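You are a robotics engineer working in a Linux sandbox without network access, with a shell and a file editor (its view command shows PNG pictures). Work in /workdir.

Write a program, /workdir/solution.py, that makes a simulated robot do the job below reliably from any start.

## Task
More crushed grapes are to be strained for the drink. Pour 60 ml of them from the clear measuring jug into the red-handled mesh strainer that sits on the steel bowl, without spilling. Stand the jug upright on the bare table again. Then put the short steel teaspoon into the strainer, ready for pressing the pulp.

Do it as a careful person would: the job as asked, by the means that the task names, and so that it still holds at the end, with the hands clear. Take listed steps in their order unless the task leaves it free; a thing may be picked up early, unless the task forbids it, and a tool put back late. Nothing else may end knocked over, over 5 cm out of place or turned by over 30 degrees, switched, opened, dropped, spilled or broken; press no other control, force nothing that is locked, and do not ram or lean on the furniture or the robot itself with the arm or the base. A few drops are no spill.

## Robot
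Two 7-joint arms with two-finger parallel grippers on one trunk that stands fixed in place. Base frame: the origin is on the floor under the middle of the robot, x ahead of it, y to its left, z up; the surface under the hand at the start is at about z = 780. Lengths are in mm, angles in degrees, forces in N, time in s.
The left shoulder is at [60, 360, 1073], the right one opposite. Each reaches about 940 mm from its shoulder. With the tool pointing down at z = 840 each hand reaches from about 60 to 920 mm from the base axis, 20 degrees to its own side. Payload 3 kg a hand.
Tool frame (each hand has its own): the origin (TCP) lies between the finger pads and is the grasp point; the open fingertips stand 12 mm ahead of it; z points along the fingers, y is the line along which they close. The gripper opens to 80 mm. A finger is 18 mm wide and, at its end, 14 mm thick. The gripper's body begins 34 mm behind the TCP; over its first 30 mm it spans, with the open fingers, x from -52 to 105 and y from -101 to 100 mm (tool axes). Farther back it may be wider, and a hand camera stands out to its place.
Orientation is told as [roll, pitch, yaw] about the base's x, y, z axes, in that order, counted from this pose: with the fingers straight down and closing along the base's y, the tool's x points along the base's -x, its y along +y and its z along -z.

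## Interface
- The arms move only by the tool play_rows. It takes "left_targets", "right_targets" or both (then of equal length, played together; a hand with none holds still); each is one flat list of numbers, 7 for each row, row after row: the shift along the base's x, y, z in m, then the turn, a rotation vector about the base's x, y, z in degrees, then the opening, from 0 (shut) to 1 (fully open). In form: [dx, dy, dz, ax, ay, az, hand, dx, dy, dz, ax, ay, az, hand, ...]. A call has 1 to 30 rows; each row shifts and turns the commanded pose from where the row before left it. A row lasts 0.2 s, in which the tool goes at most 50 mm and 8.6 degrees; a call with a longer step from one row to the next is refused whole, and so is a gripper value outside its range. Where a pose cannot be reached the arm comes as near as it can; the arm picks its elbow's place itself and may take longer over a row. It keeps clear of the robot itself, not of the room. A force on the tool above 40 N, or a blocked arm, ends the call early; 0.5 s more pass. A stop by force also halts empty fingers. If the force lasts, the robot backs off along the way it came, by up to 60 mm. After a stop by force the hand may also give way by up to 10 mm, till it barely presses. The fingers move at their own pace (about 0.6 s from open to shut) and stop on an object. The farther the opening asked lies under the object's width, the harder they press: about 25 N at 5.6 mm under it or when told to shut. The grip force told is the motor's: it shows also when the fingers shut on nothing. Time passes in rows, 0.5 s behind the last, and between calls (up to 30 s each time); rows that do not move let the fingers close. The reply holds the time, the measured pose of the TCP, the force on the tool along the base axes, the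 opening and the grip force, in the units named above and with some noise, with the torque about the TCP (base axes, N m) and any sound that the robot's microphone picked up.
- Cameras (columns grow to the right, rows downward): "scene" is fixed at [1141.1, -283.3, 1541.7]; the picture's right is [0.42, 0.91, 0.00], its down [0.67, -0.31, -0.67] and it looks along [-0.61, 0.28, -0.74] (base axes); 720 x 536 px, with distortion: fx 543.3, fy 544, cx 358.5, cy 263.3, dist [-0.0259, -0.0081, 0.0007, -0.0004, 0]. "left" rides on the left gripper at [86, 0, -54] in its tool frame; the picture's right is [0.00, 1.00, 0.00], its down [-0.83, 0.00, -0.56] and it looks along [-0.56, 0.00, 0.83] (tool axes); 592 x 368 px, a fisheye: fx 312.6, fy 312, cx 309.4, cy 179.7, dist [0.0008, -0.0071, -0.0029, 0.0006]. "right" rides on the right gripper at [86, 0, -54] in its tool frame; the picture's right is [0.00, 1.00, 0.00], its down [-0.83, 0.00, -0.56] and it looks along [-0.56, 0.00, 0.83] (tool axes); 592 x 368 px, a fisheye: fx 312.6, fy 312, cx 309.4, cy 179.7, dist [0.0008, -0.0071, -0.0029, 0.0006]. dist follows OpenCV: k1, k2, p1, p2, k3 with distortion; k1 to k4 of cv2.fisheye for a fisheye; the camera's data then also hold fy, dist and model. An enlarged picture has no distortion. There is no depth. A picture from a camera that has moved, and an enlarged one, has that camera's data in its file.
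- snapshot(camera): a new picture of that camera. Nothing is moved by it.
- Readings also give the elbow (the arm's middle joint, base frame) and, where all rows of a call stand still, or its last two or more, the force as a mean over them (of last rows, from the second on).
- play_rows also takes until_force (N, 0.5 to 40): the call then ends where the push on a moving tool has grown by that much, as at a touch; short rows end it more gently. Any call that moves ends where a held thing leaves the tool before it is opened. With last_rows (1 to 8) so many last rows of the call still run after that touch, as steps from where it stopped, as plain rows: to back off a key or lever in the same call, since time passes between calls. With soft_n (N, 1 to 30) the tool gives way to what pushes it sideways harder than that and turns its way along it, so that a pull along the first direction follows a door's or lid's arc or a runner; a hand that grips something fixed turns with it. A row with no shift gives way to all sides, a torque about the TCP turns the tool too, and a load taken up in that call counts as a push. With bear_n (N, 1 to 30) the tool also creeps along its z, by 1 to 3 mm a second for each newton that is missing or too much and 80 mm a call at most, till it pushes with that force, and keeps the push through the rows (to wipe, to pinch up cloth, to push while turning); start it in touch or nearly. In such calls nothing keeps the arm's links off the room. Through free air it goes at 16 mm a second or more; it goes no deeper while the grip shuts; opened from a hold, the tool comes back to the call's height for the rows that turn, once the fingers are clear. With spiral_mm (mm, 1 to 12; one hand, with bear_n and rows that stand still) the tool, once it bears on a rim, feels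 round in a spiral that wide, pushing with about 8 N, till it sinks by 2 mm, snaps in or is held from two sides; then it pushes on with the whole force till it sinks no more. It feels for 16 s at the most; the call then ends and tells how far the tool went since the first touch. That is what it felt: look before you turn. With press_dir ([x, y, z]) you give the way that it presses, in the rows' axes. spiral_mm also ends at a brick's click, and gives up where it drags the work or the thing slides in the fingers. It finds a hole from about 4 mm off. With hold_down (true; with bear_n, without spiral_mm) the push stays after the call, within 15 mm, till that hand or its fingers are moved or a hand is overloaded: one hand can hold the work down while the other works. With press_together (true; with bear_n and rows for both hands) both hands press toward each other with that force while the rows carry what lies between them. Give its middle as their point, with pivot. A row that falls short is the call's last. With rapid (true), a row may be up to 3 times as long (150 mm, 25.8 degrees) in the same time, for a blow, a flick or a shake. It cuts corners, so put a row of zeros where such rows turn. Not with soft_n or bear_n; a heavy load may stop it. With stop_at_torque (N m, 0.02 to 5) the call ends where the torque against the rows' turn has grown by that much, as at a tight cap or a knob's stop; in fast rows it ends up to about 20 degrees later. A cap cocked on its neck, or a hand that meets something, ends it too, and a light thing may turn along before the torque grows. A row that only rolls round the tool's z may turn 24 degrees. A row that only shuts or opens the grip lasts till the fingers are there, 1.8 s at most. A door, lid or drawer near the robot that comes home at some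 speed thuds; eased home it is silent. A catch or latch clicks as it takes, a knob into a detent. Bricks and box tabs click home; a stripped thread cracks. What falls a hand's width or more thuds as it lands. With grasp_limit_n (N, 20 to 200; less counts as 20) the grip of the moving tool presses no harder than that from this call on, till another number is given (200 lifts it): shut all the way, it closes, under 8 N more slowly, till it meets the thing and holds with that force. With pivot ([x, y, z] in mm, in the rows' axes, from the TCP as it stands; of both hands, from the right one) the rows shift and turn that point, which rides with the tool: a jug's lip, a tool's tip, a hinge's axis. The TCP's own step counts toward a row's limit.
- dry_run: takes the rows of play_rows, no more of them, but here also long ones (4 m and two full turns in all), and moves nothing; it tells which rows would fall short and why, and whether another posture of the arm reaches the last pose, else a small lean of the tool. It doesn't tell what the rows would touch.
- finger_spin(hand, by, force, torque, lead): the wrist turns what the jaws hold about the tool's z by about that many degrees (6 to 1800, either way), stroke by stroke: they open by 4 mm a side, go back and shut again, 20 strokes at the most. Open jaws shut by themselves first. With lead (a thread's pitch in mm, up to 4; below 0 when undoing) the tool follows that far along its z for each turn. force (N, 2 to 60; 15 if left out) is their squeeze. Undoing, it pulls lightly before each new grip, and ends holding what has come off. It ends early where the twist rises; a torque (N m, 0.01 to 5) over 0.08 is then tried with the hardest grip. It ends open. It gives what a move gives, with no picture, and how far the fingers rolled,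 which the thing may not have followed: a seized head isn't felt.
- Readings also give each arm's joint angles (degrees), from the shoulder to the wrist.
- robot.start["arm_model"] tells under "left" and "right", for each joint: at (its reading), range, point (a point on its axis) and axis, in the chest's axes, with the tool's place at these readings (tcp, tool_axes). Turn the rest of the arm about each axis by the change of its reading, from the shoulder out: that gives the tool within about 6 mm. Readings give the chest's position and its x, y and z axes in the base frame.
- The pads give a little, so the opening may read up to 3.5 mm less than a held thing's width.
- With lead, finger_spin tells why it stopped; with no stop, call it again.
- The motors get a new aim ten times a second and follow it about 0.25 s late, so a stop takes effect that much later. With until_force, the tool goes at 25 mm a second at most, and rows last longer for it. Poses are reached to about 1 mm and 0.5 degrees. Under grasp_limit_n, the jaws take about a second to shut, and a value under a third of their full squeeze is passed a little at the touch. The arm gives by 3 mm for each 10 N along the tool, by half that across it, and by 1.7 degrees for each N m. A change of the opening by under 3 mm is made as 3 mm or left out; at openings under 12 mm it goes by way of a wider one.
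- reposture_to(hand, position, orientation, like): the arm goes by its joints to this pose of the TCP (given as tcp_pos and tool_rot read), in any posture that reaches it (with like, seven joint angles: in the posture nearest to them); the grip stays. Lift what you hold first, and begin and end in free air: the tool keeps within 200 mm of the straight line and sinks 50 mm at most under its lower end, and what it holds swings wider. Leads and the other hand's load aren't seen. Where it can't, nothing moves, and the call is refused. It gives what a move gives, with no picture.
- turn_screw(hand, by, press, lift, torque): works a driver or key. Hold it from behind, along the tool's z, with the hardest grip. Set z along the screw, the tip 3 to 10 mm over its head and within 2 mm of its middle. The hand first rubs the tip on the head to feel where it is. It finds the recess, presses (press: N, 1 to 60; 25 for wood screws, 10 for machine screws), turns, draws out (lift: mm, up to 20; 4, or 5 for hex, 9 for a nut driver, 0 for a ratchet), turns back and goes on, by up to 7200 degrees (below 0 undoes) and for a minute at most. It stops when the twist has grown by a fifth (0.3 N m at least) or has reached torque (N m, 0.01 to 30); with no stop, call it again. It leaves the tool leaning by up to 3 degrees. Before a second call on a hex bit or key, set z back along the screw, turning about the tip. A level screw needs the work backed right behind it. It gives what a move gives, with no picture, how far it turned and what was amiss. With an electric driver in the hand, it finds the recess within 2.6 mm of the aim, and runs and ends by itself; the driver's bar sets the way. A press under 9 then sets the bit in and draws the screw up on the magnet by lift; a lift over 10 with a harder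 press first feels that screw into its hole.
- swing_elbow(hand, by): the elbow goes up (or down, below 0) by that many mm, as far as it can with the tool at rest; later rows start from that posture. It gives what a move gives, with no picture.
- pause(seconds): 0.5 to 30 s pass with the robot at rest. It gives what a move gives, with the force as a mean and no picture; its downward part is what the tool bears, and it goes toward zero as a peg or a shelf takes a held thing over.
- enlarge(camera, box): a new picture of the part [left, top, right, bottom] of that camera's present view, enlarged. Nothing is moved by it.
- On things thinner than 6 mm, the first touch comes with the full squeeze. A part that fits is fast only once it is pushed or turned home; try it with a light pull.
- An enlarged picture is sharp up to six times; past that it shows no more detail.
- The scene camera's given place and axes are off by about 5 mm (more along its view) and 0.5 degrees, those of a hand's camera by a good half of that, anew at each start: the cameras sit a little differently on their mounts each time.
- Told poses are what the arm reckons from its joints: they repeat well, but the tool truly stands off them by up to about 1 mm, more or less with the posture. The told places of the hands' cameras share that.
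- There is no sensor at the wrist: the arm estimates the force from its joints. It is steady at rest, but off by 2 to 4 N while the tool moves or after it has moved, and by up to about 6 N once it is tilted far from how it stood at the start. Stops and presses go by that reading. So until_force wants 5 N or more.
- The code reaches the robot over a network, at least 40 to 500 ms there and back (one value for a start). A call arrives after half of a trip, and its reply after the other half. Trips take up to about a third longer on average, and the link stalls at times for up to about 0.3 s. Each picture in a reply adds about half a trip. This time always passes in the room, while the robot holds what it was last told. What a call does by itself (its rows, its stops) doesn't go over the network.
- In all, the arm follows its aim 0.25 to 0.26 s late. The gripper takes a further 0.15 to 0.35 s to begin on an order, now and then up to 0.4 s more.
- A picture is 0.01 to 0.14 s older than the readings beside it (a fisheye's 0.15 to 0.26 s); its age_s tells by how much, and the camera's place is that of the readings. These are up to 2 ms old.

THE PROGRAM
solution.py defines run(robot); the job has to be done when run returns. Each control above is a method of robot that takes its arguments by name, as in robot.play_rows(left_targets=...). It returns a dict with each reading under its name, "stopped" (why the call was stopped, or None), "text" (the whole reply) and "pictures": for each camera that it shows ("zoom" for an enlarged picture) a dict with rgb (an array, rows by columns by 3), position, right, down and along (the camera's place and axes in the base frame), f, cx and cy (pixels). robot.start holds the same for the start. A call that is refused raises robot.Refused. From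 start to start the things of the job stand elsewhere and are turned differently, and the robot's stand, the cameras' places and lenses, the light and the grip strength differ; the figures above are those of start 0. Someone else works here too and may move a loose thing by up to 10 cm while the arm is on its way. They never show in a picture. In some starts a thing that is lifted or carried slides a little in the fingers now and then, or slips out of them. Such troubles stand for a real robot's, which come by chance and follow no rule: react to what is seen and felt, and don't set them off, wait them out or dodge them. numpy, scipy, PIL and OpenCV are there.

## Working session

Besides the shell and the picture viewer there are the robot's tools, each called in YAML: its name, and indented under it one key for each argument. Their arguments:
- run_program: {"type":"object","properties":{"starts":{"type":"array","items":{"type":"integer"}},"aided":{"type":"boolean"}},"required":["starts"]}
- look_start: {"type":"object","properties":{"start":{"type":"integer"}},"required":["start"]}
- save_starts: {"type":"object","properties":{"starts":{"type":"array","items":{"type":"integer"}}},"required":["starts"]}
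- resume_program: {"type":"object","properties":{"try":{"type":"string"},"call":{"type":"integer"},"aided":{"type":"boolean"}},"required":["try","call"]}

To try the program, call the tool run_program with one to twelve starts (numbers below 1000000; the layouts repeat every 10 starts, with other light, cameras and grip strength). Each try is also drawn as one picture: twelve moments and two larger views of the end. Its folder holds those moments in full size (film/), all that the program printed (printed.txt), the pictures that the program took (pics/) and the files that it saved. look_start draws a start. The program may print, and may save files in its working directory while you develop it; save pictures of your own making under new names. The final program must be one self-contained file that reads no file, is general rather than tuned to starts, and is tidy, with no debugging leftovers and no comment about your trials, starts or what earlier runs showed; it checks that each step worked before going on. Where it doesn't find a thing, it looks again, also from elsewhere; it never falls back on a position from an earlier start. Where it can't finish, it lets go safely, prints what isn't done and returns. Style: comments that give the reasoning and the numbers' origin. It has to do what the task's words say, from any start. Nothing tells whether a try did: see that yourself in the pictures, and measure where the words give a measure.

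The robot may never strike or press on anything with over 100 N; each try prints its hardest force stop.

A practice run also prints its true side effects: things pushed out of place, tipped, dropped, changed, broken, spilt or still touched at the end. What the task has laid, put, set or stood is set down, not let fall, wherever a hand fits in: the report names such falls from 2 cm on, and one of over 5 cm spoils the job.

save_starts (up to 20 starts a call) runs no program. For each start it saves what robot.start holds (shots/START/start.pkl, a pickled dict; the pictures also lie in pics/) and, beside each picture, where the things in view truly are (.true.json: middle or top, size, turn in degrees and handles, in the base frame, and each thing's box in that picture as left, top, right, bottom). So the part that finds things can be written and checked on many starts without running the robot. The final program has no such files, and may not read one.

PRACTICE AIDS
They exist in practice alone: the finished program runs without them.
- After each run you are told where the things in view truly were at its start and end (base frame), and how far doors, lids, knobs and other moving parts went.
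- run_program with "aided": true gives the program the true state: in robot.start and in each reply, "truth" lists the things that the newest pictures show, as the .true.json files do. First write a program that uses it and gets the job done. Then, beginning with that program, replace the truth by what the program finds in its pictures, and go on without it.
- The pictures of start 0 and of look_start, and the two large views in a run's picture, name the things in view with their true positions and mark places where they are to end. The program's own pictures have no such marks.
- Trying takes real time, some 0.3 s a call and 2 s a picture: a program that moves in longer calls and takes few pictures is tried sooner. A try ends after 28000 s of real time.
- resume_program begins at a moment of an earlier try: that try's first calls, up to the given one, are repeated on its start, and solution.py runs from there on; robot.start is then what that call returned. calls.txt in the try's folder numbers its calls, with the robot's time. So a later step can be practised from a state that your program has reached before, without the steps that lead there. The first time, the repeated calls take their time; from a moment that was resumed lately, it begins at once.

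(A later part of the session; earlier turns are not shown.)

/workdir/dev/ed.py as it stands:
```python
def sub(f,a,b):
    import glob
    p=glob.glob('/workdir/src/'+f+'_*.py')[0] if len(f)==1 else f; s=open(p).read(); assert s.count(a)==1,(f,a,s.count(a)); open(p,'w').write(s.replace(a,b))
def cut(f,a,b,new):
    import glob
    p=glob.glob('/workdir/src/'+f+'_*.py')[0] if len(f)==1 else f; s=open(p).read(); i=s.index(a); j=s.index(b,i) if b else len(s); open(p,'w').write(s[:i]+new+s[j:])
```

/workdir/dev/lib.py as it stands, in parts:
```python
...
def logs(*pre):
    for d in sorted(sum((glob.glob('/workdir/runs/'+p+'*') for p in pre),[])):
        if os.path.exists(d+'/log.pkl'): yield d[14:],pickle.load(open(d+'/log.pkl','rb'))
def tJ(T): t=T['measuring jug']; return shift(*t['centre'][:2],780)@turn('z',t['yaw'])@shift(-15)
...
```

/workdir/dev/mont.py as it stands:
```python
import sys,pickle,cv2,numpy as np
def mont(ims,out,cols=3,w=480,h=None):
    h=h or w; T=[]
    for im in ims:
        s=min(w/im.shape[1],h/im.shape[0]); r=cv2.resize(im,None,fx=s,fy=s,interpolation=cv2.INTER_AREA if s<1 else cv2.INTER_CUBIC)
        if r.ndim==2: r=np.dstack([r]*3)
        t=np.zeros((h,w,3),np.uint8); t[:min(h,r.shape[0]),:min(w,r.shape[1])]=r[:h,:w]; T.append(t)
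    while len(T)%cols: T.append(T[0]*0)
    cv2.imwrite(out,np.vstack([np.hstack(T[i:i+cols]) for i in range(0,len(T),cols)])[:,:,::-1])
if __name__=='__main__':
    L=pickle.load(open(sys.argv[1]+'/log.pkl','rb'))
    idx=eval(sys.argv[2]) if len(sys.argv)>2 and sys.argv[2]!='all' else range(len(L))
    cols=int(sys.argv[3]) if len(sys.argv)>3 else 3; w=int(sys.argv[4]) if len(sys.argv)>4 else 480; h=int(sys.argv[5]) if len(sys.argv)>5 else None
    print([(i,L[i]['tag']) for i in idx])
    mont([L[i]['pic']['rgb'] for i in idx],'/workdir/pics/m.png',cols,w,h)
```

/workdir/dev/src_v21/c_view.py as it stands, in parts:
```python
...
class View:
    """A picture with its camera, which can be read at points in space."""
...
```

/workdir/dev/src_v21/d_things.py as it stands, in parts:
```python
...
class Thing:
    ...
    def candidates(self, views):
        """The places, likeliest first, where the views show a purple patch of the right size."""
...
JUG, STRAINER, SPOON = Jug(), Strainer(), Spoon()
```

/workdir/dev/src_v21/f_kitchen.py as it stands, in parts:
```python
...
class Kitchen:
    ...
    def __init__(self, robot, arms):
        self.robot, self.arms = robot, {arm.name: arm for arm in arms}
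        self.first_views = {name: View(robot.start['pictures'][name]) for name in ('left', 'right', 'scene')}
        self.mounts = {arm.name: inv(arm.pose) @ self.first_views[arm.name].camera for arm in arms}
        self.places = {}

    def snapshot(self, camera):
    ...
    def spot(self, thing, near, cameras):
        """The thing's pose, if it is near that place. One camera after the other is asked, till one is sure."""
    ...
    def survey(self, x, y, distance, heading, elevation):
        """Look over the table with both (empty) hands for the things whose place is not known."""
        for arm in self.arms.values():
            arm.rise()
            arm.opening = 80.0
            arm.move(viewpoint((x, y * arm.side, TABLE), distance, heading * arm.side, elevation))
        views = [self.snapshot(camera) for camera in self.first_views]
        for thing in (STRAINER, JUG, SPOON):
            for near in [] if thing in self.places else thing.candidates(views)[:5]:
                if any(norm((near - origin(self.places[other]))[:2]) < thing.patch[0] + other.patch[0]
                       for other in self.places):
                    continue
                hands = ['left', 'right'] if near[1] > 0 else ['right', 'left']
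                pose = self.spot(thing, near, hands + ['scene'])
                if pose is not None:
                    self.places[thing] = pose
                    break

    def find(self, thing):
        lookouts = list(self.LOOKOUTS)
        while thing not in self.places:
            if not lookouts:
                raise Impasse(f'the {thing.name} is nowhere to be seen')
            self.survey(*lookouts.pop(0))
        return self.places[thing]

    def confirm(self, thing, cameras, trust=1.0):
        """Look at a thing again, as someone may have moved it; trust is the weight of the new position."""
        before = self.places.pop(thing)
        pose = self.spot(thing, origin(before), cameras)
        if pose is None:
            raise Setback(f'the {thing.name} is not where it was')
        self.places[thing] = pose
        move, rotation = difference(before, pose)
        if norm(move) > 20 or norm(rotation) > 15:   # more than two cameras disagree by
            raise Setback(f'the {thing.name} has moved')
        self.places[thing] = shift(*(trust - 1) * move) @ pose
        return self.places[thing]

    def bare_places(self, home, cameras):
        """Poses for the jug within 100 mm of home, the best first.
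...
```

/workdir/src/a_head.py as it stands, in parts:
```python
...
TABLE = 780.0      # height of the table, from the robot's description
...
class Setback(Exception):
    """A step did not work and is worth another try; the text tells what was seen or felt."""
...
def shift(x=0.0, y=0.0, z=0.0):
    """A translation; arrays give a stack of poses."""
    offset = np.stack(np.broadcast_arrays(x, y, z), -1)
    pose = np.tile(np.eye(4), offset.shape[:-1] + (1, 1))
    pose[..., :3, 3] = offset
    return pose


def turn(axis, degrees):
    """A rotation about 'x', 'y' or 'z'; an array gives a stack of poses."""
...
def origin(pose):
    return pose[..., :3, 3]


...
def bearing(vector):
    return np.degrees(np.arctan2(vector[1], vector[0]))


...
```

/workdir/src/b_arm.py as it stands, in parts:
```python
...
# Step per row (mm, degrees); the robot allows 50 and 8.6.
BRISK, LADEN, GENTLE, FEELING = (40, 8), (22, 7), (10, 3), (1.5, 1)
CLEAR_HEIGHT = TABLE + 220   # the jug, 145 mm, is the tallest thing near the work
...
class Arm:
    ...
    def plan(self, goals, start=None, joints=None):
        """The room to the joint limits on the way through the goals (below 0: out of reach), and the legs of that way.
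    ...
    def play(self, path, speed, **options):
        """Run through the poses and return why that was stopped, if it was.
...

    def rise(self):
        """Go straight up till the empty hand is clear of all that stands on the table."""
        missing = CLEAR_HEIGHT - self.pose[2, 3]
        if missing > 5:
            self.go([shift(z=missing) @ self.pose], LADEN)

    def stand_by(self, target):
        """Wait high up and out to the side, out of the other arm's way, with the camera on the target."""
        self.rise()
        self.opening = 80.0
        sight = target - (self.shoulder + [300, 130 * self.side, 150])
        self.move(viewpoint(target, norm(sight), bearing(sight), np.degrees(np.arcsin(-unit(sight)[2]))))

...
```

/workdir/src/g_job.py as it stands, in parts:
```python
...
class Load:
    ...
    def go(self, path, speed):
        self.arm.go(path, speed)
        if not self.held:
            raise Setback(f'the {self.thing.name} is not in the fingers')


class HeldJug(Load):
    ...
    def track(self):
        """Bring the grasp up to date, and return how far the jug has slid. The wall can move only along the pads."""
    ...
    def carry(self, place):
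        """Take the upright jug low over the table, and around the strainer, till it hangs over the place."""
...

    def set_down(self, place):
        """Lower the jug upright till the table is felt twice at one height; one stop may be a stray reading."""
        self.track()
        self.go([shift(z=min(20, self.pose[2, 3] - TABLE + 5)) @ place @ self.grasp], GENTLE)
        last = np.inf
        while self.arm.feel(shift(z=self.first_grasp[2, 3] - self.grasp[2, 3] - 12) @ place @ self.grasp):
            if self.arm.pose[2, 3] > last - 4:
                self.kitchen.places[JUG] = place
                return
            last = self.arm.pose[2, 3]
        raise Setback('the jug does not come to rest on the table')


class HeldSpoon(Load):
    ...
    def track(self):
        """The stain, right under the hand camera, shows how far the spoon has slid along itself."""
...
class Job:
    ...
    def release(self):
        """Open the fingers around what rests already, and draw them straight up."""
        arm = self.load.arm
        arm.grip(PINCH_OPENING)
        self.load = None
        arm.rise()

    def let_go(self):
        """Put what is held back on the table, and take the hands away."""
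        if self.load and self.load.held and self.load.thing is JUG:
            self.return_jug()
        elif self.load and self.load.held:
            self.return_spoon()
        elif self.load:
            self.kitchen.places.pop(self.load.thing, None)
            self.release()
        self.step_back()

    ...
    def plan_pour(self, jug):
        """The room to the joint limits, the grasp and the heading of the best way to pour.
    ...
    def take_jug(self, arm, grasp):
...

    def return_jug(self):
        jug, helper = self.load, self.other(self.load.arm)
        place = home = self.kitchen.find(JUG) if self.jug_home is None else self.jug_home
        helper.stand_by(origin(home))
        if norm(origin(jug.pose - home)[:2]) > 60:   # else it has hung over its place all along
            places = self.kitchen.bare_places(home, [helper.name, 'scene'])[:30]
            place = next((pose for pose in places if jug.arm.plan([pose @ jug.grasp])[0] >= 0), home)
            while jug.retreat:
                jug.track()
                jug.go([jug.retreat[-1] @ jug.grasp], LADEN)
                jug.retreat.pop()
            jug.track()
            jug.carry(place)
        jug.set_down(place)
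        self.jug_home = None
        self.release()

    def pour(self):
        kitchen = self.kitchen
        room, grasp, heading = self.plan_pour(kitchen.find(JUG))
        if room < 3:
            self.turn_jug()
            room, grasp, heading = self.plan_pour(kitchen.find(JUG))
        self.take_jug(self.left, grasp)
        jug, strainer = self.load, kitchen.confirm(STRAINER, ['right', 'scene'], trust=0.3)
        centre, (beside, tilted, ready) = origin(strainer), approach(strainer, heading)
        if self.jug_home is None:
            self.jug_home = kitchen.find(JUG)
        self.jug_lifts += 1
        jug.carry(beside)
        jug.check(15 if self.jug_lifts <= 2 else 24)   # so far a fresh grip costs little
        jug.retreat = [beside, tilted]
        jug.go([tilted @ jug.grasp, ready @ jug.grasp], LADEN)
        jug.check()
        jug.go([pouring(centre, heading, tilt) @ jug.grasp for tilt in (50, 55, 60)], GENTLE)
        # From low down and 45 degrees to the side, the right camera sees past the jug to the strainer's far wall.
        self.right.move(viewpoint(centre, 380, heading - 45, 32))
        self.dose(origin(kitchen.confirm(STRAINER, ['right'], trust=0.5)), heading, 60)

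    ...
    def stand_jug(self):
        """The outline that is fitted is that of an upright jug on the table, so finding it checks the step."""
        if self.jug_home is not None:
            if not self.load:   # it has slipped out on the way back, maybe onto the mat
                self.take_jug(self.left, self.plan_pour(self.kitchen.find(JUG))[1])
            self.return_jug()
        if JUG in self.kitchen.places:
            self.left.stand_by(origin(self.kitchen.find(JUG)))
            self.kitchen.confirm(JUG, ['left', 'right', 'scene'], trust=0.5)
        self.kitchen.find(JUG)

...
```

run_program:
  starts: [0,1,3,4,7,118,149,132]
  aided: true

```text
start 0: the program ran to its end; ended at 540 s after 301 calls; force stops 0; side effects: none; picture: runs/024_start0/film.png
truly, at the start (base frame, mm): measuring jug middle [516.0, 4.0, 852.0], turned -24.0 degrees; mesh strainer middle [793.0, 21.0, 830.0], turned -112.0 degrees; dark wooden table top [870.0, 0.0, 780.0], turned -90.0 degrees; teaspoon middle [565.0, -220.0, 784.0], turned 12.0 degrees; black grape middle [724.0, 340.0, 791.0], turned -83.0 degrees; black grape middle [715.0, 364.0, 790.0], turned -174.0 degrees; black grape middle [710.0, 391.0, 791.0], turned 67.0 degrees; black grape middle [756.0, 336.0, 791.0], turned 39.0 degrees; black grape middle [728.0, 407.0, 790.0], turned 144.0 degrees; black grape middle [757.0, 369.0, 791.0], turned 119.0 degrees; grape dish middle [760.0, 375.0, 798.0], turned -90.0 degrees; black grape middle [755.0, 395.0, 790.0], turned -19.0 degrees; black grape middle [794.0, 331.0, 791.0], turned -145.0 degrees; black grape middle [786.0, 353.0, 790.0], turned -62.0 degrees; black grape middle [750.0, 422.0, 790.0], turned 12.0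 degrees; black grape middle [780.0, 381.0, 791.0], turned -44.0 degrees
truly, at the end (base frame, mm): measuring jug middle [524.0, -4.0, 852.0], turned -27.0 degrees; mesh strainer middle [792.0, 21.0, 830.0], turned -112.0 degrees; teaspoon middle [814.0, -7.0, 841.0], turned -171.0 degrees
truly, parts that move: right table drawer slides from 0 (shut) to 320 (open) mm: 0 at the start, 0 to 0 on the way, 0 at the end; left table drawer slides from 0 (shut) to 320 (open) mm: 0 at the start, 0 to 0 on the way, 0 at the end

start 1: the program ran to its end; ended at 513 s after 296 calls; force stops 0; side effects: none; picture: runs/024_start1/film.png
truly, at the start (base frame, mm): measuring jug middle [510.0, 398.0, 852.0], turned 161.0 degrees; mesh strainer middle [793.0, 121.0, 830.0], turned -112.0 degrees; teaspoon middle [436.0, -189.0, 784.0], turned -92.0 degrees; ice cube middle [714.0, -239.0, 792.0], turned -104.0 degrees; ice cube middle [703.0, -267.0, 792.0], turned 148.0 degrees; ice cube middle [740.0, -217.0, 792.0], turned 102.0 degrees; ice cube middle [756.0, -246.0, 792.0], turned 146.0 degrees; ice dish middle [745.0, -265.0, 798.0], turned -90.0 degrees; ice cube middle [716.0, -302.0, 792.0], turned 147.0 degrees
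truly, at the end (base frame, mm): measuring jug middle [505.0, 406.0, 852.0], turned 160.0 degrees; mesh strainer middle [792.0, 121.0, 830.0], turned -112.0 degrees; teaspoon middle [819.0, 91.0, 841.0], turned -169.0 degrees
truly, parts that move: kitchen scale tare button slides from 0 (shut) to 2 (open) mm: -0 at the start, -0 to -0 on the way, -0 at the end; left table drawer slides from 0 (shut) to 320 (open) mm: 0 at the start, 0 to 0 on the way, 0 at the end; right table drawer slides from 0 (shut) to 320 (open) mm: 0 at the start, 0 to 0 on the way, 0 at the end

start 3: the program ran to its end; ended at 611 s after 293 calls; force stops 0; side effects: none; picture: runs/024_start3/film.png
truly, at the start (base frame, mm): measuring jug middle [486.0, 443.0, 852.0], turned 144.0 degrees; mesh strainer middle [743.0, 121.0, 830.0], turned -112.0 degrees; dark wooden table top [820.0, 100.0, 780.0], turned -90.0 degrees; teaspoon middle [461.0, -33.0, 784.0], turned -88.0 degrees; ice cube middle [690.0, -217.0, 792.0], turned 102.0 degrees; ice cube middle [664.0, -239.0, 792.0], turned -104.0 degrees; ice cube middle [706.0, -246.0, 792.0], turned 146.0 degrees; ice cube middle [653.0, -267.0, 792.0], turned 148.0 degrees; ice dish middle [695.0, -265.0, 798.0], turned -90.0 degrees; ice cube middle [695.0, -278.0, 792.0], turned 132.0 degrees; ice cube middle [740.0, -251.0, 792.0], turned 3.0 degrees; ribbed glass middle [840.0, -235.0, 838.0], turned -90.0 degrees; ice cube middle [666.0, -302.0, 792.0], turned 147.0 degrees; ice cube middle [733.0, -290.0, 792.0], turned -3.0 degrees; ice cube middle [701.0, -311.0, 792.0], turned -140.0 degrees; ribbed glass middle [850.0, -330.0, 838.0], turned -73.0 degrees
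truly, at the end (base frame, mm): measuring jug middle [483.0, 455.0, 852.0], turned 144.0 degrees; mesh strainer middle [742.0, 121.0, 830.0], turned -112.0 degrees; teaspoon middle [766.0, 87.0, 841.0], turned -170.0 degrees
truly, parts that move: kitchen scale tare button slides from 0 (shut) to 2 (open) mm: -0 at the start, -0 to -0 on the way, -0 at the end; left table drawer slides from 0 (shut) to 320 (open) mm: 0 at the start, 0 to 0 on the way, 0 at the end; right table drawer slides from 0 (shut) to 320 (open) mm: 0 at the start, 0 to 0 on the way, 0 at the end

start 4: the program ran to its end; ended at 401 s after 252 calls; force stops 0; side effects: none; picture: runs/024_start4/film.png
truly, at the start (base frame, mm): measuring jug middle [466.0, 187.0, 852.0], turned -101.0 degrees; mesh strainer middle [743.0, 71.0, 830.0], turned -112.0 degrees; dark wooden table top [820.0, 50.0, 780.0], turned -90.0 degrees; teaspoon middle [462.0, -296.0, 784.0], turned 176.0 degrees; ice cube middle [653.0, -317.0, 792.0], turned 148.0 degrees; ice cube middle [664.0, -289.0, 792.0], turned -104.0 degrees; ice cube middle [690.0, -267.0, 792.0], turned 102.0 degrees; ice cube middle [666.0, -352.0, 792.0], turned 147.0 degrees; ice dish middle [695.0, -315.0, 798.0], turned -90.0 degrees; ice cube middle [695.0, -328.0, 792.0], turned 132.0 degrees; ice cube middle [706.0, -296.0, 792.0], turned 146.0 degrees; ice cube middle [701.0, -361.0, 792.0], turned -140.0 degrees; black grape middle [674.0, 390.0, 791.0], turned -83.0 degrees; ice cube middle [740.0, -301.0, 792.0], turned 3.0 degrees; ice cube middle [733.0, -340.0, 792.0], turned -3.0 degrees; black grape middle [706.0, 385.0, 791.0], turned 39.0 degrees
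truly, at the end (base frame, mm): measuring jug middle [463.0, 181.0, 852.0], turned -102.0 degrees; mesh strainer middle [742.0, 71.0, 830.0], turned -112.0 degrees; teaspoon middle [766.0, 43.0, 841.0], turned -166.0 degrees
truly, parts that move: left table drawer slides from 0 (shut) to 320 (open) mm: 0 at the start, 0 to 0 on the way, 0 at the end; right table drawer slides from 0 (shut) to 320 (open) mm: 0 at the start, 0 to 0 on the way, 0 at the end

start 7: the program ran to its end; ended at 655 s after 338 calls; force stops 0; side effects: none; picture: runs/024_start7/film.png
truly, at the start (base frame, mm): measuring jug middle [398.0, 407.0, 852.0], turned 153.0 degrees; mesh strainer middle [693.0, 71.0, 830.0], turned -112.0 degrees; dark wooden table top [770.0, 50.0, 780.0], turned -90.0 degrees; teaspoon middle [423.0, -240.0, 784.0], turned 103.0 degrees; black grape middle [624.0, 390.0, 791.0], turned -83.0 degrees; black grape middle [615.0, 414.0, 790.0], turned -174.0 degrees; black grape middle [656.0, 385.0, 791.0], turned 39.0 degrees; black grape middle [610.0, 441.0, 791.0], turned 67.0 degrees; black grape middle [657.0, 418.0, 791.0], turned 119.0 degrees; grape dish middle [660.0, 425.0, 798.0], turned -90.0 degrees; black grape middle [694.0, 381.0, 791.0], turned -145.0 degrees; black grape middle [686.0, 403.0, 790.0], turned -62.0 degrees; black grape middle [628.0, 457.0, 790.0], turned 144.0 degrees; black grape middle [655.0, 445.0, 790.0], turned -19.0 degrees; black grape middle [680.0, 431.0, 791.0], turned -44.0 degrees; ice cube middle [640.0, -267.0, 792.0], turned 102.0 degrees
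truly, at the end (base frame, mm): measuring jug middle [395.0, 416.0, 852.0], turned 150.0 degrees; mesh strainer middle [692.0, 71.0, 830.0], turned -112.0 degrees; teaspoon middle [713.0, 41.0, 841.0], turned -164.0 degrees
truly, parts that move: kitchen scale tare button slides from 0 (shut) to 2 (open) mm: -0 at the start, -0 to -0 on the way, -0 at the end; blender speed dial turns from 0 (shut) to 120 (open) degrees: 0 at the start, 0 to 0 on the way, 0 at the end

start 118: the program ran to its end; ended at 552 s after 265 calls; force stops 0; side effects: none; picture: runs/024_start118/film.png
truly, at the start (base frame, mm): measuring jug middle [411.0, 384.0, 852.0], turned -52.0 degrees; mesh strainer middle [693.0, 71.0, 830.0], turned -112.0 degrees; dark wooden table top [770.0, 50.0, 780.0], turned -90.0 degrees; teaspoon middle [498.0, 149.0, 784.0], turned 75.0 degrees; ice cube middle [640.0, -267.0, 792.0], turned 102.0 degrees; ice cube middle [614.0, -289.0, 792.0], turned -104.0 degrees; ice cube middle [656.0, -296.0, 792.0], turned 146.0 degrees; ribbed glass middle [790.0, -285.0, 838.0], turned -90.0 degrees; ice cube middle [690.0, -301.0, 792.0], turned 3.0 degrees; ice dish middle [645.0, -315.0, 798.0], turned -90.0 degrees; ice cube middle [603.0, -317.0, 792.0], turned 148.0 degrees; ice cube middle [645.0, -328.0, 792.0], turned 132.0 degrees; steel bowl middle [745.0, 48.0, 812.0], turned -90.0 degrees; ice cube middle [683.0, -340.0, 792.0], turned -3.0 degrees; ice cube middle [616.0, -352.0, 792.0], turned 147.0 degrees; ice cube middle [651.0, -361.0, 792.0], turned -140.0 degrees
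truly, at the end (base frame, mm): measuring jug middle [422.0, 386.0, 852.0], turned -10.0 degrees; mesh strainer middle [692.0, 71.0, 830.0], turned -112.0 degrees; teaspoon middle [719.0, 43.0, 841.0], turned -175.0 degrees
truly, parts that move: left table drawer slides from 0 (shut) to 320 (open) mm: 0 at the start, 0 to 0 on the way, 0 at the end; kitchen scale tare button slides from 0 (shut) to 2 (open) mm: -0 at the start, -0 to -0 on the way, -0 at the end; right table drawer slides from 0 (shut) to 320 (open) mm: 0 at the start, 0 to 0 on the way, 0 at the end

start 149: the program ran to its end; ended at 452 s after 253 calls; force stops 0; side effects: none; picture: runs/024_start149/film.png
truly, at the start (base frame, mm): measuring jug middle [452.0, 318.0, 852.0], turned 50.0 degrees; mesh strainer middle [743.0, 71.0, 830.0], turned -112.0 degrees; teaspoon middle [450.0, -279.0, 784.0], turned 167.0 degrees; black grape middle [674.0, 390.0, 791.0], turned -83.0 degrees; black grape middle [665.0, 414.0, 790.0], turned -174.0 degrees; black grape middle [660.0, 441.0, 791.0], turned 67.0 degrees; black grape middle [706.0, 385.0, 791.0], turned 39.0 degrees; black grape middle [707.0, 418.0, 791.0], turned 119.0 degrees; grape dish middle [710.0, 425.0, 798.0], turned -90.0 degrees; black grape middle [678.0, 457.0, 790.0], turned 144.0 degrees; black grape middle [705.0, 445.0, 790.0], turned -19.0 degrees; black grape middle [744.0, 381.0, 791.0], turned -145.0 degrees; black grape middle [736.0, 403.0, 790.0], turned -62.0 degrees; black grape middle [730.0, 431.0, 791.0], turned -44.0 degrees; black grape middle [700.0, 471.0, 790.0], turned 12.0 degrees; black grape middle [757.0, 419.0, 790.0], turned 50.0 degrees
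truly, at the end (base frame, mm): measuring jug middle [464.0, 327.0, 852.0], turned 47.0 degrees; mesh strainer middle [742.0, 71.0, 830.0], turned -112.0 degrees; teaspoon middle [763.0, 39.0, 841.0], turned -165.0 degrees
truly, parts that move: left table drawer slides from 0 (shut) to 320 (open) mm: 0 at the start, 0 to 0 on the way, 0 at the end; right table drawer slides from 0 (shut) to 320 (open) mm: 0 at the start, 0 to 0 on the way, 0 at the end

start 132: the program ran to its end; ended at 512 s after 271 calls; force stops 1, the hardest at 40 N; side effects: none; picture: runs/024_start132/film.png
truly, at the start (base frame, mm): measuring jug middle [473.0, 144.0, 852.0], turned -142.0 degrees; mesh strainer middle [743.0, 71.0, 830.0], turned -112.0 degrees; dark wooden table top [820.0, 50.0, 780.0], turned -90.0 degrees; teaspoon middle [384.0, -347.0, 784.0], turned -109.0 degrees; ice cube middle [664.0, -288.0, 792.0], turned -104.0 degrees; ice cube middle [690.0, -267.0, 792.0], turned 102.0 degrees; ice cube middle [653.0, -317.0, 792.0], turned 148.0 degrees; ice cube middle [706.0, -296.0, 792.0], turned 146.0 degrees; ice dish middle [695.0, -315.0, 798.0], turned -90.0 degrees; ice cube middle [695.0, -328.0, 792.0], turned 132.0 degrees; black grape middle [674.0, 390.0, 791.0], turned -83.0 degrees; ice cube middle [666.0, -352.0, 792.0], turned 147.0 degrees; ice cube middle [740.0, -301.0, 792.0], turned 3.0 degrees; ribbed glass middle [840.0, -285.0, 838.0], turned -90.0 degrees; black grape middle [665.0, 414.0, 790.0], turned -174.0 degrees; ice cube middle [701.0, -361.0, 792.0], turned -140.0 degrees
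truly, at the end (base frame, mm): measuring jug middle [466.0, 155.0, 852.0], turned -144.0 degrees; mesh strainer middle [742.0, 71.0, 830.0], turned -112.0 degrees; dark wooden table top [820.0, 50.0, 780.0], turned -90.0 degrees; teaspoon middle [761.0, 39.0, 841.0], turned -166.0 degrees
truly, parts that move: left table drawer slides from 0 (shut) to 320 (open) mm: 0 at the start, 0 to 0 on the way, 0 at the end; right table drawer slides from 0 (shut) to 320 (open) mm: 0 at the start, 0 to 0 on the way, 0 at the end
```

```bash
cd /workdir; python dev/cp.py 024 match,short,bare2 | cut -c1-900; grep -H "stop" runs/024*/printed.txt | grep -v "changed by" | cut -c1-250
```

```text
== 024_start0 | 90 match .74[5,38,3] 
  Setback: the jug has slid in the fingers.
 | 92 match .73[5,38,4] 
  Setback: the left hand did not get to its place (stopped in row 3 (left hand): the held thing left the tool; the commanded pose is now the measured one).
 
  Poured 59 ml.
 | 522 short lay_spoon.release.go right 50 0 [19,72,28,24,-29,82,-159] 
  Setback: the right hand did not get to its place (out of reach).
 | 523 short let_go.step_back.go right 25 0 [21,67,16,29,-16,80,-161] let_go.step_back.go right 19 0 [22,68,15,25,-16,82,-161] let_go.step_back.go right 17 0 [22,68,15,24,-16,83,-161] 
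  Setback: the right hand did not get to its place (out of reach).
 
  Done

== 024_start1 | 35 match .68[0,16,1] 
  Setback: the jug has slid in the fingers.
 | 37 match .68[1,14,1] .87[1,14,1] .65[-3,8,-1] .69[-4,8,0] .65[-3,8,-1] 
  Poured 59 ml.
 | 425 match .73[-3,8,-1] .57[-3,8,-1] 
  Done

== 024_start118 | 31 match .04[10,-7,-1] 
  Poured 59 ml.
 
  Done

== 024_start132 | 91 match .86[-3,-1,8] .85[-3,0,8] .71[8,39,5] 
  Setback: the jug has slid in the fingers.
 | 224 match .71[8,38,4] .68[8,37,3] 
  Poured 58 ml.
 
  Done

== 024_start149 
  Poured 58 ml.
 
  Done

== 024_start3 | 45 match .80[1,17,3] 
  Setback: the jug has slid in the fingers.
 | 47 match .80[0,19,3] .86[2,14,2] .79[2,13,3] .81[2,13,4] .79[3,12,6] .65[3,13,7] .80[5,9,5] .77[0,11,1] .74[2,10,0] .78[1,14,2] .77[1,13,1] .78[0,16,2] .75[1,13,1] .76[1,15,2] .75[1,14,1] .73[1,14,1] .70[2,11,1] .72[1,13,1] .69[2,12,1] .68[2,12,0] .69[1,15,2] 
  Poured 60 ml.
 | 515 match .78[0,15,2] .81[-1,16,2] .78[1,14,2] .91[1,14,1] 
  Done

== 024_start4 
  Poured 59 ml.
 
  Done

== 024_start7 
  Setback: the left hand did not get to its place (stopped in row 7 (left hand): the held thing left the tool; the commanded pose is now the measured one).
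 | 288 match .74[-2,19,3] 
  Setback: the jug has slid in the fingers.
 | 290 match .75[-2,19,2] .88[0,15,1] 
  Poured 62 ml.
 
  Setback: the right hand did not get to its place (stopped in row 8 (right hand): the held thing left the tool; the commanded pose is now the measured one).
 
  Done

runs/024_start0/printed.txt:#92 stop let_go.return_jug.carry.go.go stopped in row 3 (left hand): the held thing left the tool; the comman [634.1, -130.1, 981.6] [-0.5, -1.1, 1.0] 0.0
runs/024_start0/printed.txt:Setback: the left hand did not get to its place (stopped in row 3 (left hand): the held thing left the tool; the commanded pose is now the measured one).
runs/024_start132/printed.txt:#466 stop lay_spoon.take_spoon stopped in row 11 (right hand): the force on the tool passed its limit [376.8, -367.7, 795.3] [0.7, -2.3, 0.4] 30.2
runs/024_start7/printed.txt:#171 stop pour.carry.go.go stopped in row 7 (left hand): the held thing left the tool; the comman [392.4, 391.7, 942.3] [-1.4, 1.0, 2.6] 0.0
runs/024_start7/printed.txt:Setback: the left hand did not get to its place (stopped in row 7 (left hand): the held thing left the tool; the commanded pose is now the measured one).
runs/024_start7/printed.txt:#566 stop lay_spoon.go.go stopped in row 8 (right hand): the held thing left the tool; the comma [414.5, -217.2, 865.7] [-1.2, -0.2, 0.9] 0.0
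runs/024_start7/printed.txt:Setback: the right hand did not get to its place (stopped in row 8 (right hand): the held thing left the tool; the commanded pose is now the measured one).
```

```bash
cd /workdir && grep -h "take_spoon" runs/024*/printed.txt runs/020*/printed.txt | sed 's/stopped in//' | cut -c1-170; grep -B6 -A6 "passed its limit" runs/024_start132/printed.txt | cut -c1-170; python dev/cp.py 024 level,fit,neck | cut -c1-700 | grep -v "Setback\|^ *$\|Done"
```

```text
#492 stop lay_spoon.take_spoon  row 12 (right hand): the force on the tool changed by as mu [589.5, -217.3, 794.9] [-0.4, -0.5, 0.4] 30.1
#476 stop lay_spoon.take_spoon  row 13 (left hand): the force on the tool changed by as muc [434.8, -213.9, 794.8] [0.7, 0.1, -0.9] 30.4
#496 stop lay_spoon.take_spoon  row 12 (left hand): the force on the tool changed by as muc [503.9, 169.3, 794.5] [1.3, 1.2, 1.1] 29.9
#466 stop lay_spoon.take_spoon  row 11 (right hand): the force on the tool passed its limit [376.8, -367.7, 795.3] [0.7, -2.3, 0.4] 30.2
#417 stop lay_spoon.take_spoon  row 11 (right hand): the force on the tool changed by as mu [429.3, -276.6, 794.7] [0.2, 0.2, -0.2] 30.4
#571 stop lay_spoon.take_spoon  row 11 (left hand): the force on the tool changed by as muc [459.0, -57.1, 795.0] [-0.7, -0.3, 1.1] 29.6
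#366 stop lay_spoon.take_spoon  row 11 (right hand): the force on the tool changed by as mu [439.2, -293.8, 794.5] [1.4, 1.1, 1.8] 29.9
#559 stop lay_spoon.take_spoon  row 11 (right hand): the force on the tool changed by as mu [415.3, -216.8, 794.8] [-0.1, 0.1, 2.1] 30.5
#616 stop lay_spoon.take_spoon  row 12 (right hand): the force on the tool changed by as mu [407.7, -207.3, 795.0] [-0.9, -0.6, 1.7] 29.8
#159 stop lay_spoon.take_spoon  row 12 (right hand): the force on the tool changed by as mu [588.7, -215.0, 794.7] [-1.6, 0.0, 1.2] 30.2
#160 stop lay_spoon.take_spoon  row 13 (left hand): the force on the tool changed by as muc [433.8, -211.5, 795.1] [-0.3, 1.4, -0.1] 29.4
#214 stop lay_spoon.take_spoon  row 12 (left hand): the force on the tool changed by as muc [431.8, -215.2, 795.0] [0.0, 0.3, -0.7] 29.8
#178 stop lay_spoon.take_spoon  row 11 (right hand): the force on the tool changed by as mu [376.7, -367.8, 794.9] [0.7, -3.8, 0.1] 29.4
#148 stop lay_spoon.take_spoon  row 11 (left hand): the force on the tool changed by as muc [462.7, -55.7, 794.8] [-1.1, -0.1, 2.7] 30.1
#139 stop lay_spoon.take_spoon  row 12 (right hand): the force on the tool changed by as mu [531.9, -163.9, 794.5] [0.2, 2.1, 0.5] 30.2
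#172 stop lay_spoon.take_spoon  row 12 (right hand): the force on the tool changed by as mu [420.9, -220.0, 794.6] [-0.9, 1.3, 1.8] 30.4
#425 stop stand_jug.return_jug.set_down stopped in row 17 (left hand): the force on the tool changed by as muc [422.1, 161.2, 898.5] [1.8, 0.7, 0.4] 2.9
#429 stop stand_jug.return_jug.set_down stopped in row 3 (left hand): the force on the tool changed by as much [422.3, 161.7, 898.4] [0.9, 0.3, 0.8] 2.9
#438 fit 112 jug left 0.93 [482, 160, -143] err [-1, 5, 1]
#438 plan_spoon right -166
#457 fit 113 teaspoon right 0.75 [400, -301, -110] err [-3, 1, -1]
#462 fit 114 teaspoon right 0.63 [401, -300, -110] err [-5, 1, -1]
#466 stop lay_spoon.take_spoon stopped in row 11 (right hand): the force on the tool passed its limit [376.8, -367.7, 795.3] [0.7, -2.3, 0.4] 30.2
#487 spoon slide [-6.8  0.   0. ] 5.8
#487 fit 116 strainer left 0.78 [800, 55, 162] err [2, -7, 4]
#507 fit 117 strainer scene 0.67 [804, 50, 158] err [-4, -4, 0]
#507 neck 117 scene 0.83
Done
#512 real 2620 pics 118
== 024_start0 | 4 fit 3:Sr.64 4:Jl.57 5:Tr.58 6:Tl.80[-3,14,-1] 
 | 108 fit 29:Jl.20[-465,12,70] 30:Jr.16[-512,55,151] 31:Js.15[-478,20,85] 32:Jl.23[-162,7,7] 33:Jr.16[-198,-29,33] 34:Js.16[-160,22,-24] 38:Jl.16[-469,21,106] 39:Jr.10[-474,65,-2] 40:Js.13[-502,50,135] 41:Jl.22[-157,3,45] 42:Jr.21[-144,-36,152] 43:Js.16[-160,22,-26] 44:Jr.27[37,-10,-20] 45:Jl.40[8,1,-1] 46:Js.79[-10,-4,-1] 83:Jl.72 84:Jl.62 86:Sr.74 89:Sr.86 90:Sr.36[-2,2,-154] | 389 level 60°26 82°26 84°27 86°26 88°26 90°26 92°32 92°47 92°55 92°61 92°67 92°72 92°77 92°80 92°82 72°85 72°85 72°85 
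  Poured 59 ml.
 | 473 fit 136:Jl.70 137:Tr.82 138:Tr.72 140:Sl.83[7,-8,4] 
 | 535 fit 141:Ss.80[-8,-7,-1] | 535 neck 141 scene 0.91 
== 024_start1 | 3 fit 3:Sl.57 4:Jl.88 5:Tr.70[0,-9,2] 
 | 332 fit 62:Jl.85 63:Jl.70 65:Sr.82[6,9,-3] 68:Sr.79 69:Sr.52[3,2,-144] | 374 level 60°27 80°27 82°27 84°27 86°27 88°34 88°39 88°44 88°47 88°51 88°53 89°55 90°58 90°62 90°67 90°69 91°73 91°75 91°77 92°79 93°82 73°85 73°85 73°85 
  Poured 59 ml.
 | 452 fit 118:Jl.40 119:Jr.63 120:Tl.77 121:Tl.79 123:Sr.31[5,8,68] 124:Ss.80[-10,-6,1] 125:Ss.79[-11,-7,1] | 509 neck 125 scene 0.93 
== 024_start118 | 5 fit 3:Sl.55 4:Jl.72 5:Tl.62 57:Jl.89 58:Jl.76 60:Sr.81 63:Sr.84 64:Sr.35[-1,0,-153] | 374 level 60°26 80°26 82°26 84°26 86°26 88°32 88°42 88°51 88°56 88°61 88°68 88°71 89°75 90°79 90°82 70°85 70°85 70°85 
  Poured 59 ml.
 | 472 fit 107:Jl.76 108:Tl.66 109:Tl.68 111:Sr.81 112:Ss.50[6,7,3] | 536 neck 112 scene 0.33 | 544 fit 113:Sl.39 | 544 neck 113 left 0.69 
== 024_start132 | 4 fit 3:Sl.65[10,-5,3] 4:Jl.63 5:Tr.69 
 | 312 fit 62:Jl.77 63:Jl.60 65:Sr.82 68:Sr.79 69:Sr.46[3,2,-151] | 353 level 60°28 80°29 82°28 84°28 86°28 88°39 88°47 88°54 88°58 88°63 88°67 88°71 88°76 88°79 89°82 69°86 69°85 69°85 
  Poured 58 ml.
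 | 438 fit 112:Jl.93 113:Tr.75 114:Tr.63 116:Sl.78[2,-7,4] 117:Ss.67 | 507 neck 117 scene 0.83 
== 024_start149 | 4 fit 3:Sl.68 4:Jl.52 5:Tr.65[9,-1,1] 54:Jl.88 55:Jl.76 57:Sr.82[4,9,-2] 60:Sr.81 61:Sr.49[6,3,-156] | 318 level 60°27 80°28 82°28 84°28 86°34 86°40 86°45 86°50 86°54 86°58 86°62 86°65 86°68 86°71 86°75 86°76 87°79 87°82 87°84 67°86 67°86 67°86 
  Poured 58 ml.
 | 397 fit 107:Jl.68 108:Tr.72 109:Tr.81 111:Sl.82 112:Ss.79[-7,-9,3] | 447 neck 112 scene 0.66 
== 024_start3 | 4 fit 3:Sl.62 4:Jl.91 5:Tl.56 6:Tr.68[7,-2,2] 
 | 398 fit 63:Jl.87 64:Jl.77 66:Sr.81 69:Sr.85 70:Sr.37[0,4,-162] | 443 level 60°29 80°29 82°29 84°29 86°29 88°28 90°34 90°42 90°48 90°54 90°56 91°60 91°66 91°70 91°73 91°77 91°79 92°81 93°84 94°88 74°90 74°90 74°90 
  Poured 60 ml.
 | 550 fit 119:Jl.69 120:Tl.76 121:Tl.82 123:Sr.82 124:Ss.71[-9,-10,1] | 606 neck 124 scene 0.91 
== 024_start4 | 3 fit 3:Sl.66[9,-2,3] 4:Jl.56 5:Tr.74[7,-2,0] 54:Jl.62 55:Jl.53 57:Sr.83 60:Sr.79 61:Sr.41[2,-2,-153] | 273 level 60°27 80°27 82°27 84°26 86°27 88°27 90°27 92°41 92°52 92°57 92°63 92°68 92°73 92°75 92°78 92°81 92°83 72°85 72°86 72°86 
  Poured 59 ml.
 | 346 fit 108:Jl.68 109:Tr.77 110:Tr.82 112:Sl.76 113:Ss.79[-12,-4,1] | 396 neck 113 scene 0.93 
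== 024_start7 | 4 fit 3:Sl.73[7,-4,4] 4:Jl.89 5:Tr.59 6:Tl.69 
 | 187 fit 37:Jl.89 
 | 394 fit 70:Jl.84 71:Jl.75 73:Sr.83 76:Sr.84 77:Sr.48[3,-2,-153] | 439 level 60°27 82°26 84°32 84°35 84°40 84°44 84°48 84°52 84°55 85°58 85°61 85°65 86°67 87°70 88°73 88°76 89°78 90°80 91°84 71°88 71°88 71°88 
  Poured 62 ml.
 | 534 fit 123:Jl.47 124:Jr.43 125:Js.40[5,19,1] 126:Tr.69 127:Tr.80 
 | 578 fit 128:Ss.75[2,15,2] | 578 neck 128 scene 0.12 | 584 fit 129:Sl.51 | 584 neck 129 left 0.13 | 593 fit 133:Tr.57 134:Tl.67 135:Tr.67 136:Tr.81 138:Sl.84[5,-8,4] 139:Ss.70[1,15,2] | 649 neck 139 scene 0.86 
```

```bash
cd /workdir/dev && cat sh.py | head -20; cat > u1.py <<'EOF'
from lib import *
for name,L in logs('024_start0'):
    for i in (26,35):
        print([e['cam'] for e in L[i:i+3]],L[i]['tag'],origin(tJ(L[i+2]['truth'])).round())
        vs=[View(e['pic']) for e in L[i:i+3]]
        print(JUG.candidates(vs)[:8,:2].tolist())
        for v in vs: print('  ',JUG.candidates([v])[:6,:2].tolist())
EOF
python u1.py; python sh.py 3 560 024_0:26,27,28,35,36,37
```

```text
from lib import *
# usage: sh.py cols w run:idx,idx ...
ims=[]
for a in sys.argv[3:]:
    r,ii=a.split(':'); d=glob.glob('/workdir/runs/'+r.replace('_','_start'))[0]; L=pickle.load(open(d+'/log.pkl','rb'))
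    for i in ii.split(','):
        raw=i.endswith('r'); e=L[int(i.rstrip('r'))]; v=View(e['pic']); sets=[]
        if 'fit' in e and not raw:
            P=e['fit'][2][1]; sets=[carry(P,c[0]) for c in {'jug':(JUG.rim,JUG.handle,JUG.scale),'strainer':(STRAINER.mouth,STRAINER.grip),'teaspoon':(SPOON.bowl,SPOON.handle)}[e['fit'][0]]]
        ims.append(draw(v,sets,1))
w=int(sys.argv[2]); h=int(w*max(min(1,i.shape[0]/i.shape[1]) for i in ims))
mont(ims,'/workdir/pics/m.png',int(sys.argv[1]),w,h)
['left', 'right', 'scene'] pour.find.survey.snapshot [663. -92. 780.]
[[830.0, 20.0], [510.0, -240.0], [770.0, 390.0], [930.0, 30.0], [680.0, 80.0], [910.0, -310.0], [990.0, 300.0], [660.0, 490.0]]
   [[940.0, -40.0], [910.0, -290.0], [770.0, 40.0], [750.0, -180.0], [510.0, -230.0], [810.0, 380.0]]
   [[920.0, 30.0], [760.0, 90.0], [220.0, -150.0], [750.0, 380.0], [930.0, 280.0], [510.0, -250.0]]
   [[830.0, 20.0], [680.0, 80.0], [750.0, 390.0], [540.0, -240.0], [620.0, -90.0], [520.0, 540.0]]
['left', 'right', 'scene'] pour.find.survey.snapshot [663. -92. 780.]
[[830.0, 20.0], [520.0, -220.0], [780.0, 390.0], [680.0, 80.0], [650.0, -100.0], [900.0, -310.0], [520.0, -40.0], [470.0, 100.0]]
   [[760.0, 20.0], [900.0, -60.0], [800.0, 380.0], [510.0, -220.0], [890.0, -310.0], [600.0, 70.0]]
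   [[900.0, 30.0], [760.0, 100.0], [750.0, 370.0], [520.0, -220.0], [670.0, -90.0], [830.0, -440.0]]
   [[830.0, 20.0], [680.0, 80.0], [750.0, 390.0], [530.0, -210.0], [530.0, -40.0], [510.0, 560.0]]
```

View /workdir/pics/m.png

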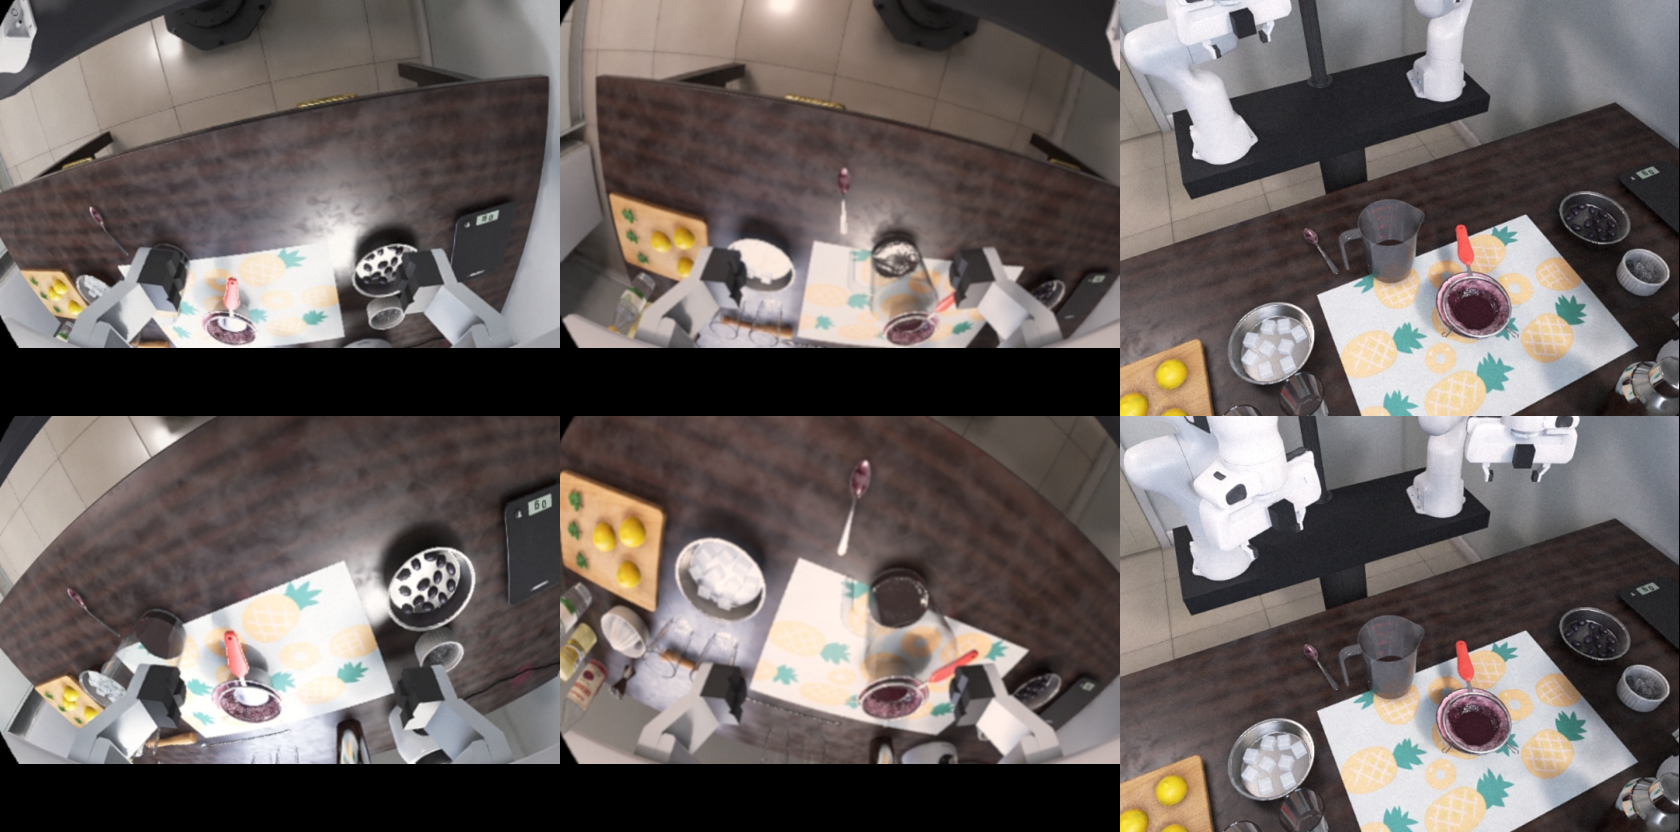

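```bash
cd /workdir/dev && python - <<'EOF'
from ed import *
cut('b','    def rise(self):','    def stand_by','''    def rise(self):
        """Go straight up till the hand is clear of all that stands on the table, or as far as the arm reaches."""
        missing = CLEAR_HEIGHT - self.pose[2, 3]
        stopped = missing > 5 and self.play([shift(z=missing) @ self.pose], LADEN)
        if stopped:
            raise Setback(f'the {self.name} hand did not get up ({stopped})')

''')
sub('b','(10, 3), (1.5, 1)','(10, 3), (1.2, 1)')
sub('f','''        self.places = {}
''','''        self.places = {}   # the poses of the things that are found
        self.clues = {}    # for a thing that got lost, the point where it last was

    def lose(self, thing, pose):
        self.places.pop(thing, None)
        self.clues[thing] = [np.r_[origin(pose)[:2], thing.height]]
''')
cut('f','        for thing in (STRAINER, JUG, SPOON):\n            for near','                hands =','''        for thing in [thing for thing in (STRAINER, JUG, SPOON) if thing not in self.places]:
            vacant = [near for near in [*self.clues.get(thing, []), *thing.candidates(views)]
                      if all(norm((near - origin(pose))[:2]) > thing.patch[0] + other.patch[0]
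                             for other, pose in self.places.items())]
            for near in vacant[:5]:
''')
sub('f','''        before = self.places.pop(thing)
        pose = self.spot(thing, origin(before), cameras)
        if pose is None:
''','''        before = self.places[thing]
        pose = self.spot(thing, origin(before), cameras)
        if pose is None:
            self.lose(thing, before)
''')
sub('g','''            self.kitchen.places.pop(self.load.thing, None)
''','''            self.kitchen.lose(self.load.thing, self.load.pose)
''')
cut('g','    def return_jug(self):','    def pour(self):','''    def return_jug(self):
        """Stand the jug on bare wood at or near its old place; or at once, if the grip would not last the way."""
        jug, helper = self.load, self.other(self.load.arm)
        place = home = self.kitchen.find(JUG) if self.jug_home is None else self.jug_home
        helper.stand_by(origin(home))
        if norm(origin(jug.pose - home)[:2]) > 60:   # else it hangs over its place, which is thus free
            places = self.kitchen.bare_places(home, [helper.name, 'scene'])[:30]
            place = next((pose for pose in places if jug.arm.plan([pose @ jug.grasp])[0] >= 0), home)
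            jug.leave_strainer()
            if jug.track() > 30:
                jug.set_down(shift(*origin(jug.pose)[:2], TABLE) @ turn('z', bearing(jug.pose[:3, 0])))
                return self.release()
            jug.carry(place)
        jug.set_down(place)
        self.jug_home = None
        self.release()

''')
sub('g','''        jug.retreat = [beside, tilted]
        jug.go([tilted @ jug.grasp, ready @ jug.grasp], LADEN)
''','''        jug.enter(beside, tilted, ready)
''')
sub('g','''    def set_down(self, place):''','''    def enter(self, beside, tilted, ready):
        """Tilt the jug as it rises: at 45 degrees it hangs right under the pinch and doesn't pry at it."""
        self.retreat = [tilted, beside]
        self.go([tilted @ self.grasp, ready @ self.grasp], LADEN)

    def leave_strainer(self):
        while self.retreat:
            self.track()
            self.go([self.retreat[0] @ self.grasp], LADEN)
            del self.retreat[0]

    def set_down(self, place):''')
sub('g','def enter(self','def near_strainer(self'); sub('g','jug.enter(','jug.near_strainer(')
sub('g','''            if not self.load:   # it has slipped out on the way back, maybe onto the mat
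                self.take_jug(self.left, self.plan_pour(self.kitchen.find(JUG))[1])
            self.return_jug()
''','''            if not self.load:   # it slipped on the way back, and may stand on the mat
                self.take_jug(self.left, self.plan_pour(self.kitchen.find(JUG))[1])
            self.return_jug()
        if self.jug_home is not None:
            raise Setback('the jug needs a fresh grip')
''')
EOF
cd .. && sed -n '/^class HeldJug/,/^class HeldSpoon/p' src/g_job.py | head -50
```

```text
class HeldJug(Load):
    """The jug, whose scale lies right before the hand camera and shows any slide in the fingers."""

    def __init__(self, kitchen, arm, grasp):
        super().__init__(kitchen, arm, JUG, grasp)
        self.strainer = kitchen.find(STRAINER)
        self.retreat = []   # while it is tilted: the poses that lead down beside the bowl
        # The jug still stands where it was gripped, so what is off now is the camera's place.
        span = np.arange(-10, 11, 2)
        _, error = self._match(lambda sets: shift(*sets.T), grid(span, span, span), (2, 2, 2))
        self.camera_error = shift(*error)

    def _match(self, change, trials, step):
        view, tool = self.kitchen.snapshot(self.arm.name), self.arm.pose
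        return best_fit(lambda sets, width: JUG.scale_score(view, tool @ change(sets) @ inv(self.first_grasp), width),
                        trials, step, (5, 4, 4, 3, 3))

    def track(self):
        """Bring the grasp up to date, and return how far the jug has slid. The wall can move only along the pads."""
        def slid(sets):
            x, z, pivot = np.transpose(sets)
            return shift(x, 0, z) @ turn('y', pivot)
        trials = grid(np.arange(-24, 25, 3), np.arange(-6, 43, 3), np.arange(-20, 21, 4))
        score, best = self._match(lambda sets: self.camera_error @ slid(sets), trials, (3, 3, 4))
        if score < 0.25 or best[1] > 32:   # it hangs askew, by its very rim
            best = (0, 40, 0)
        grasp = self.first_grasp @ inv(slid(best))
        move, rotation = difference(self.grasp, grasp)
        if norm(move) > 5 or norm(rotation) > 3:   # less is the scatter of the fit
            self.grasp = grasp
        return best[1]

    def check(self, limit=24):
        """The pinch is 40 mm deep, and some 16 of them are needed to keep the level jug from prying it open."""
        if self.track() > limit:
            raise Setback('the jug has slid in the fingers')

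    def carry(self, place):
        """Take the upright jug low over the table, and around the strainer, till it hangs over the place."""
        ends = [shift(z=TABLE + LIFT - pose[2, 3]) @ pose for pose in (self.pose, place)]
        way = self.arm.plan([pose @ self.grasp for pose in ends])[1][1]
        poses = subdivide([ends[0] @ self.grasp, *way], LADEN) @ inv(self.grasp)
        poses[:, :3, 3] = np.linspace(*map(origin, ends), len(poses))   # it turns about its own axis
        strainer = self.kitchen.places.get(STRAINER, self.strainer)
        self.go([around(strainer, pose) @ self.grasp for pose in poses], LADEN)

    def near_strainer(self, beside, tilted, ready):
        """Tilt the jug as it rises: at 45 degrees it hangs right under the pinch and doesn't pry at it."""
        self.retreat = [tilted, beside]
        self.go([tilted @ self.grasp, ready @ self.grasp], LADEN)
```

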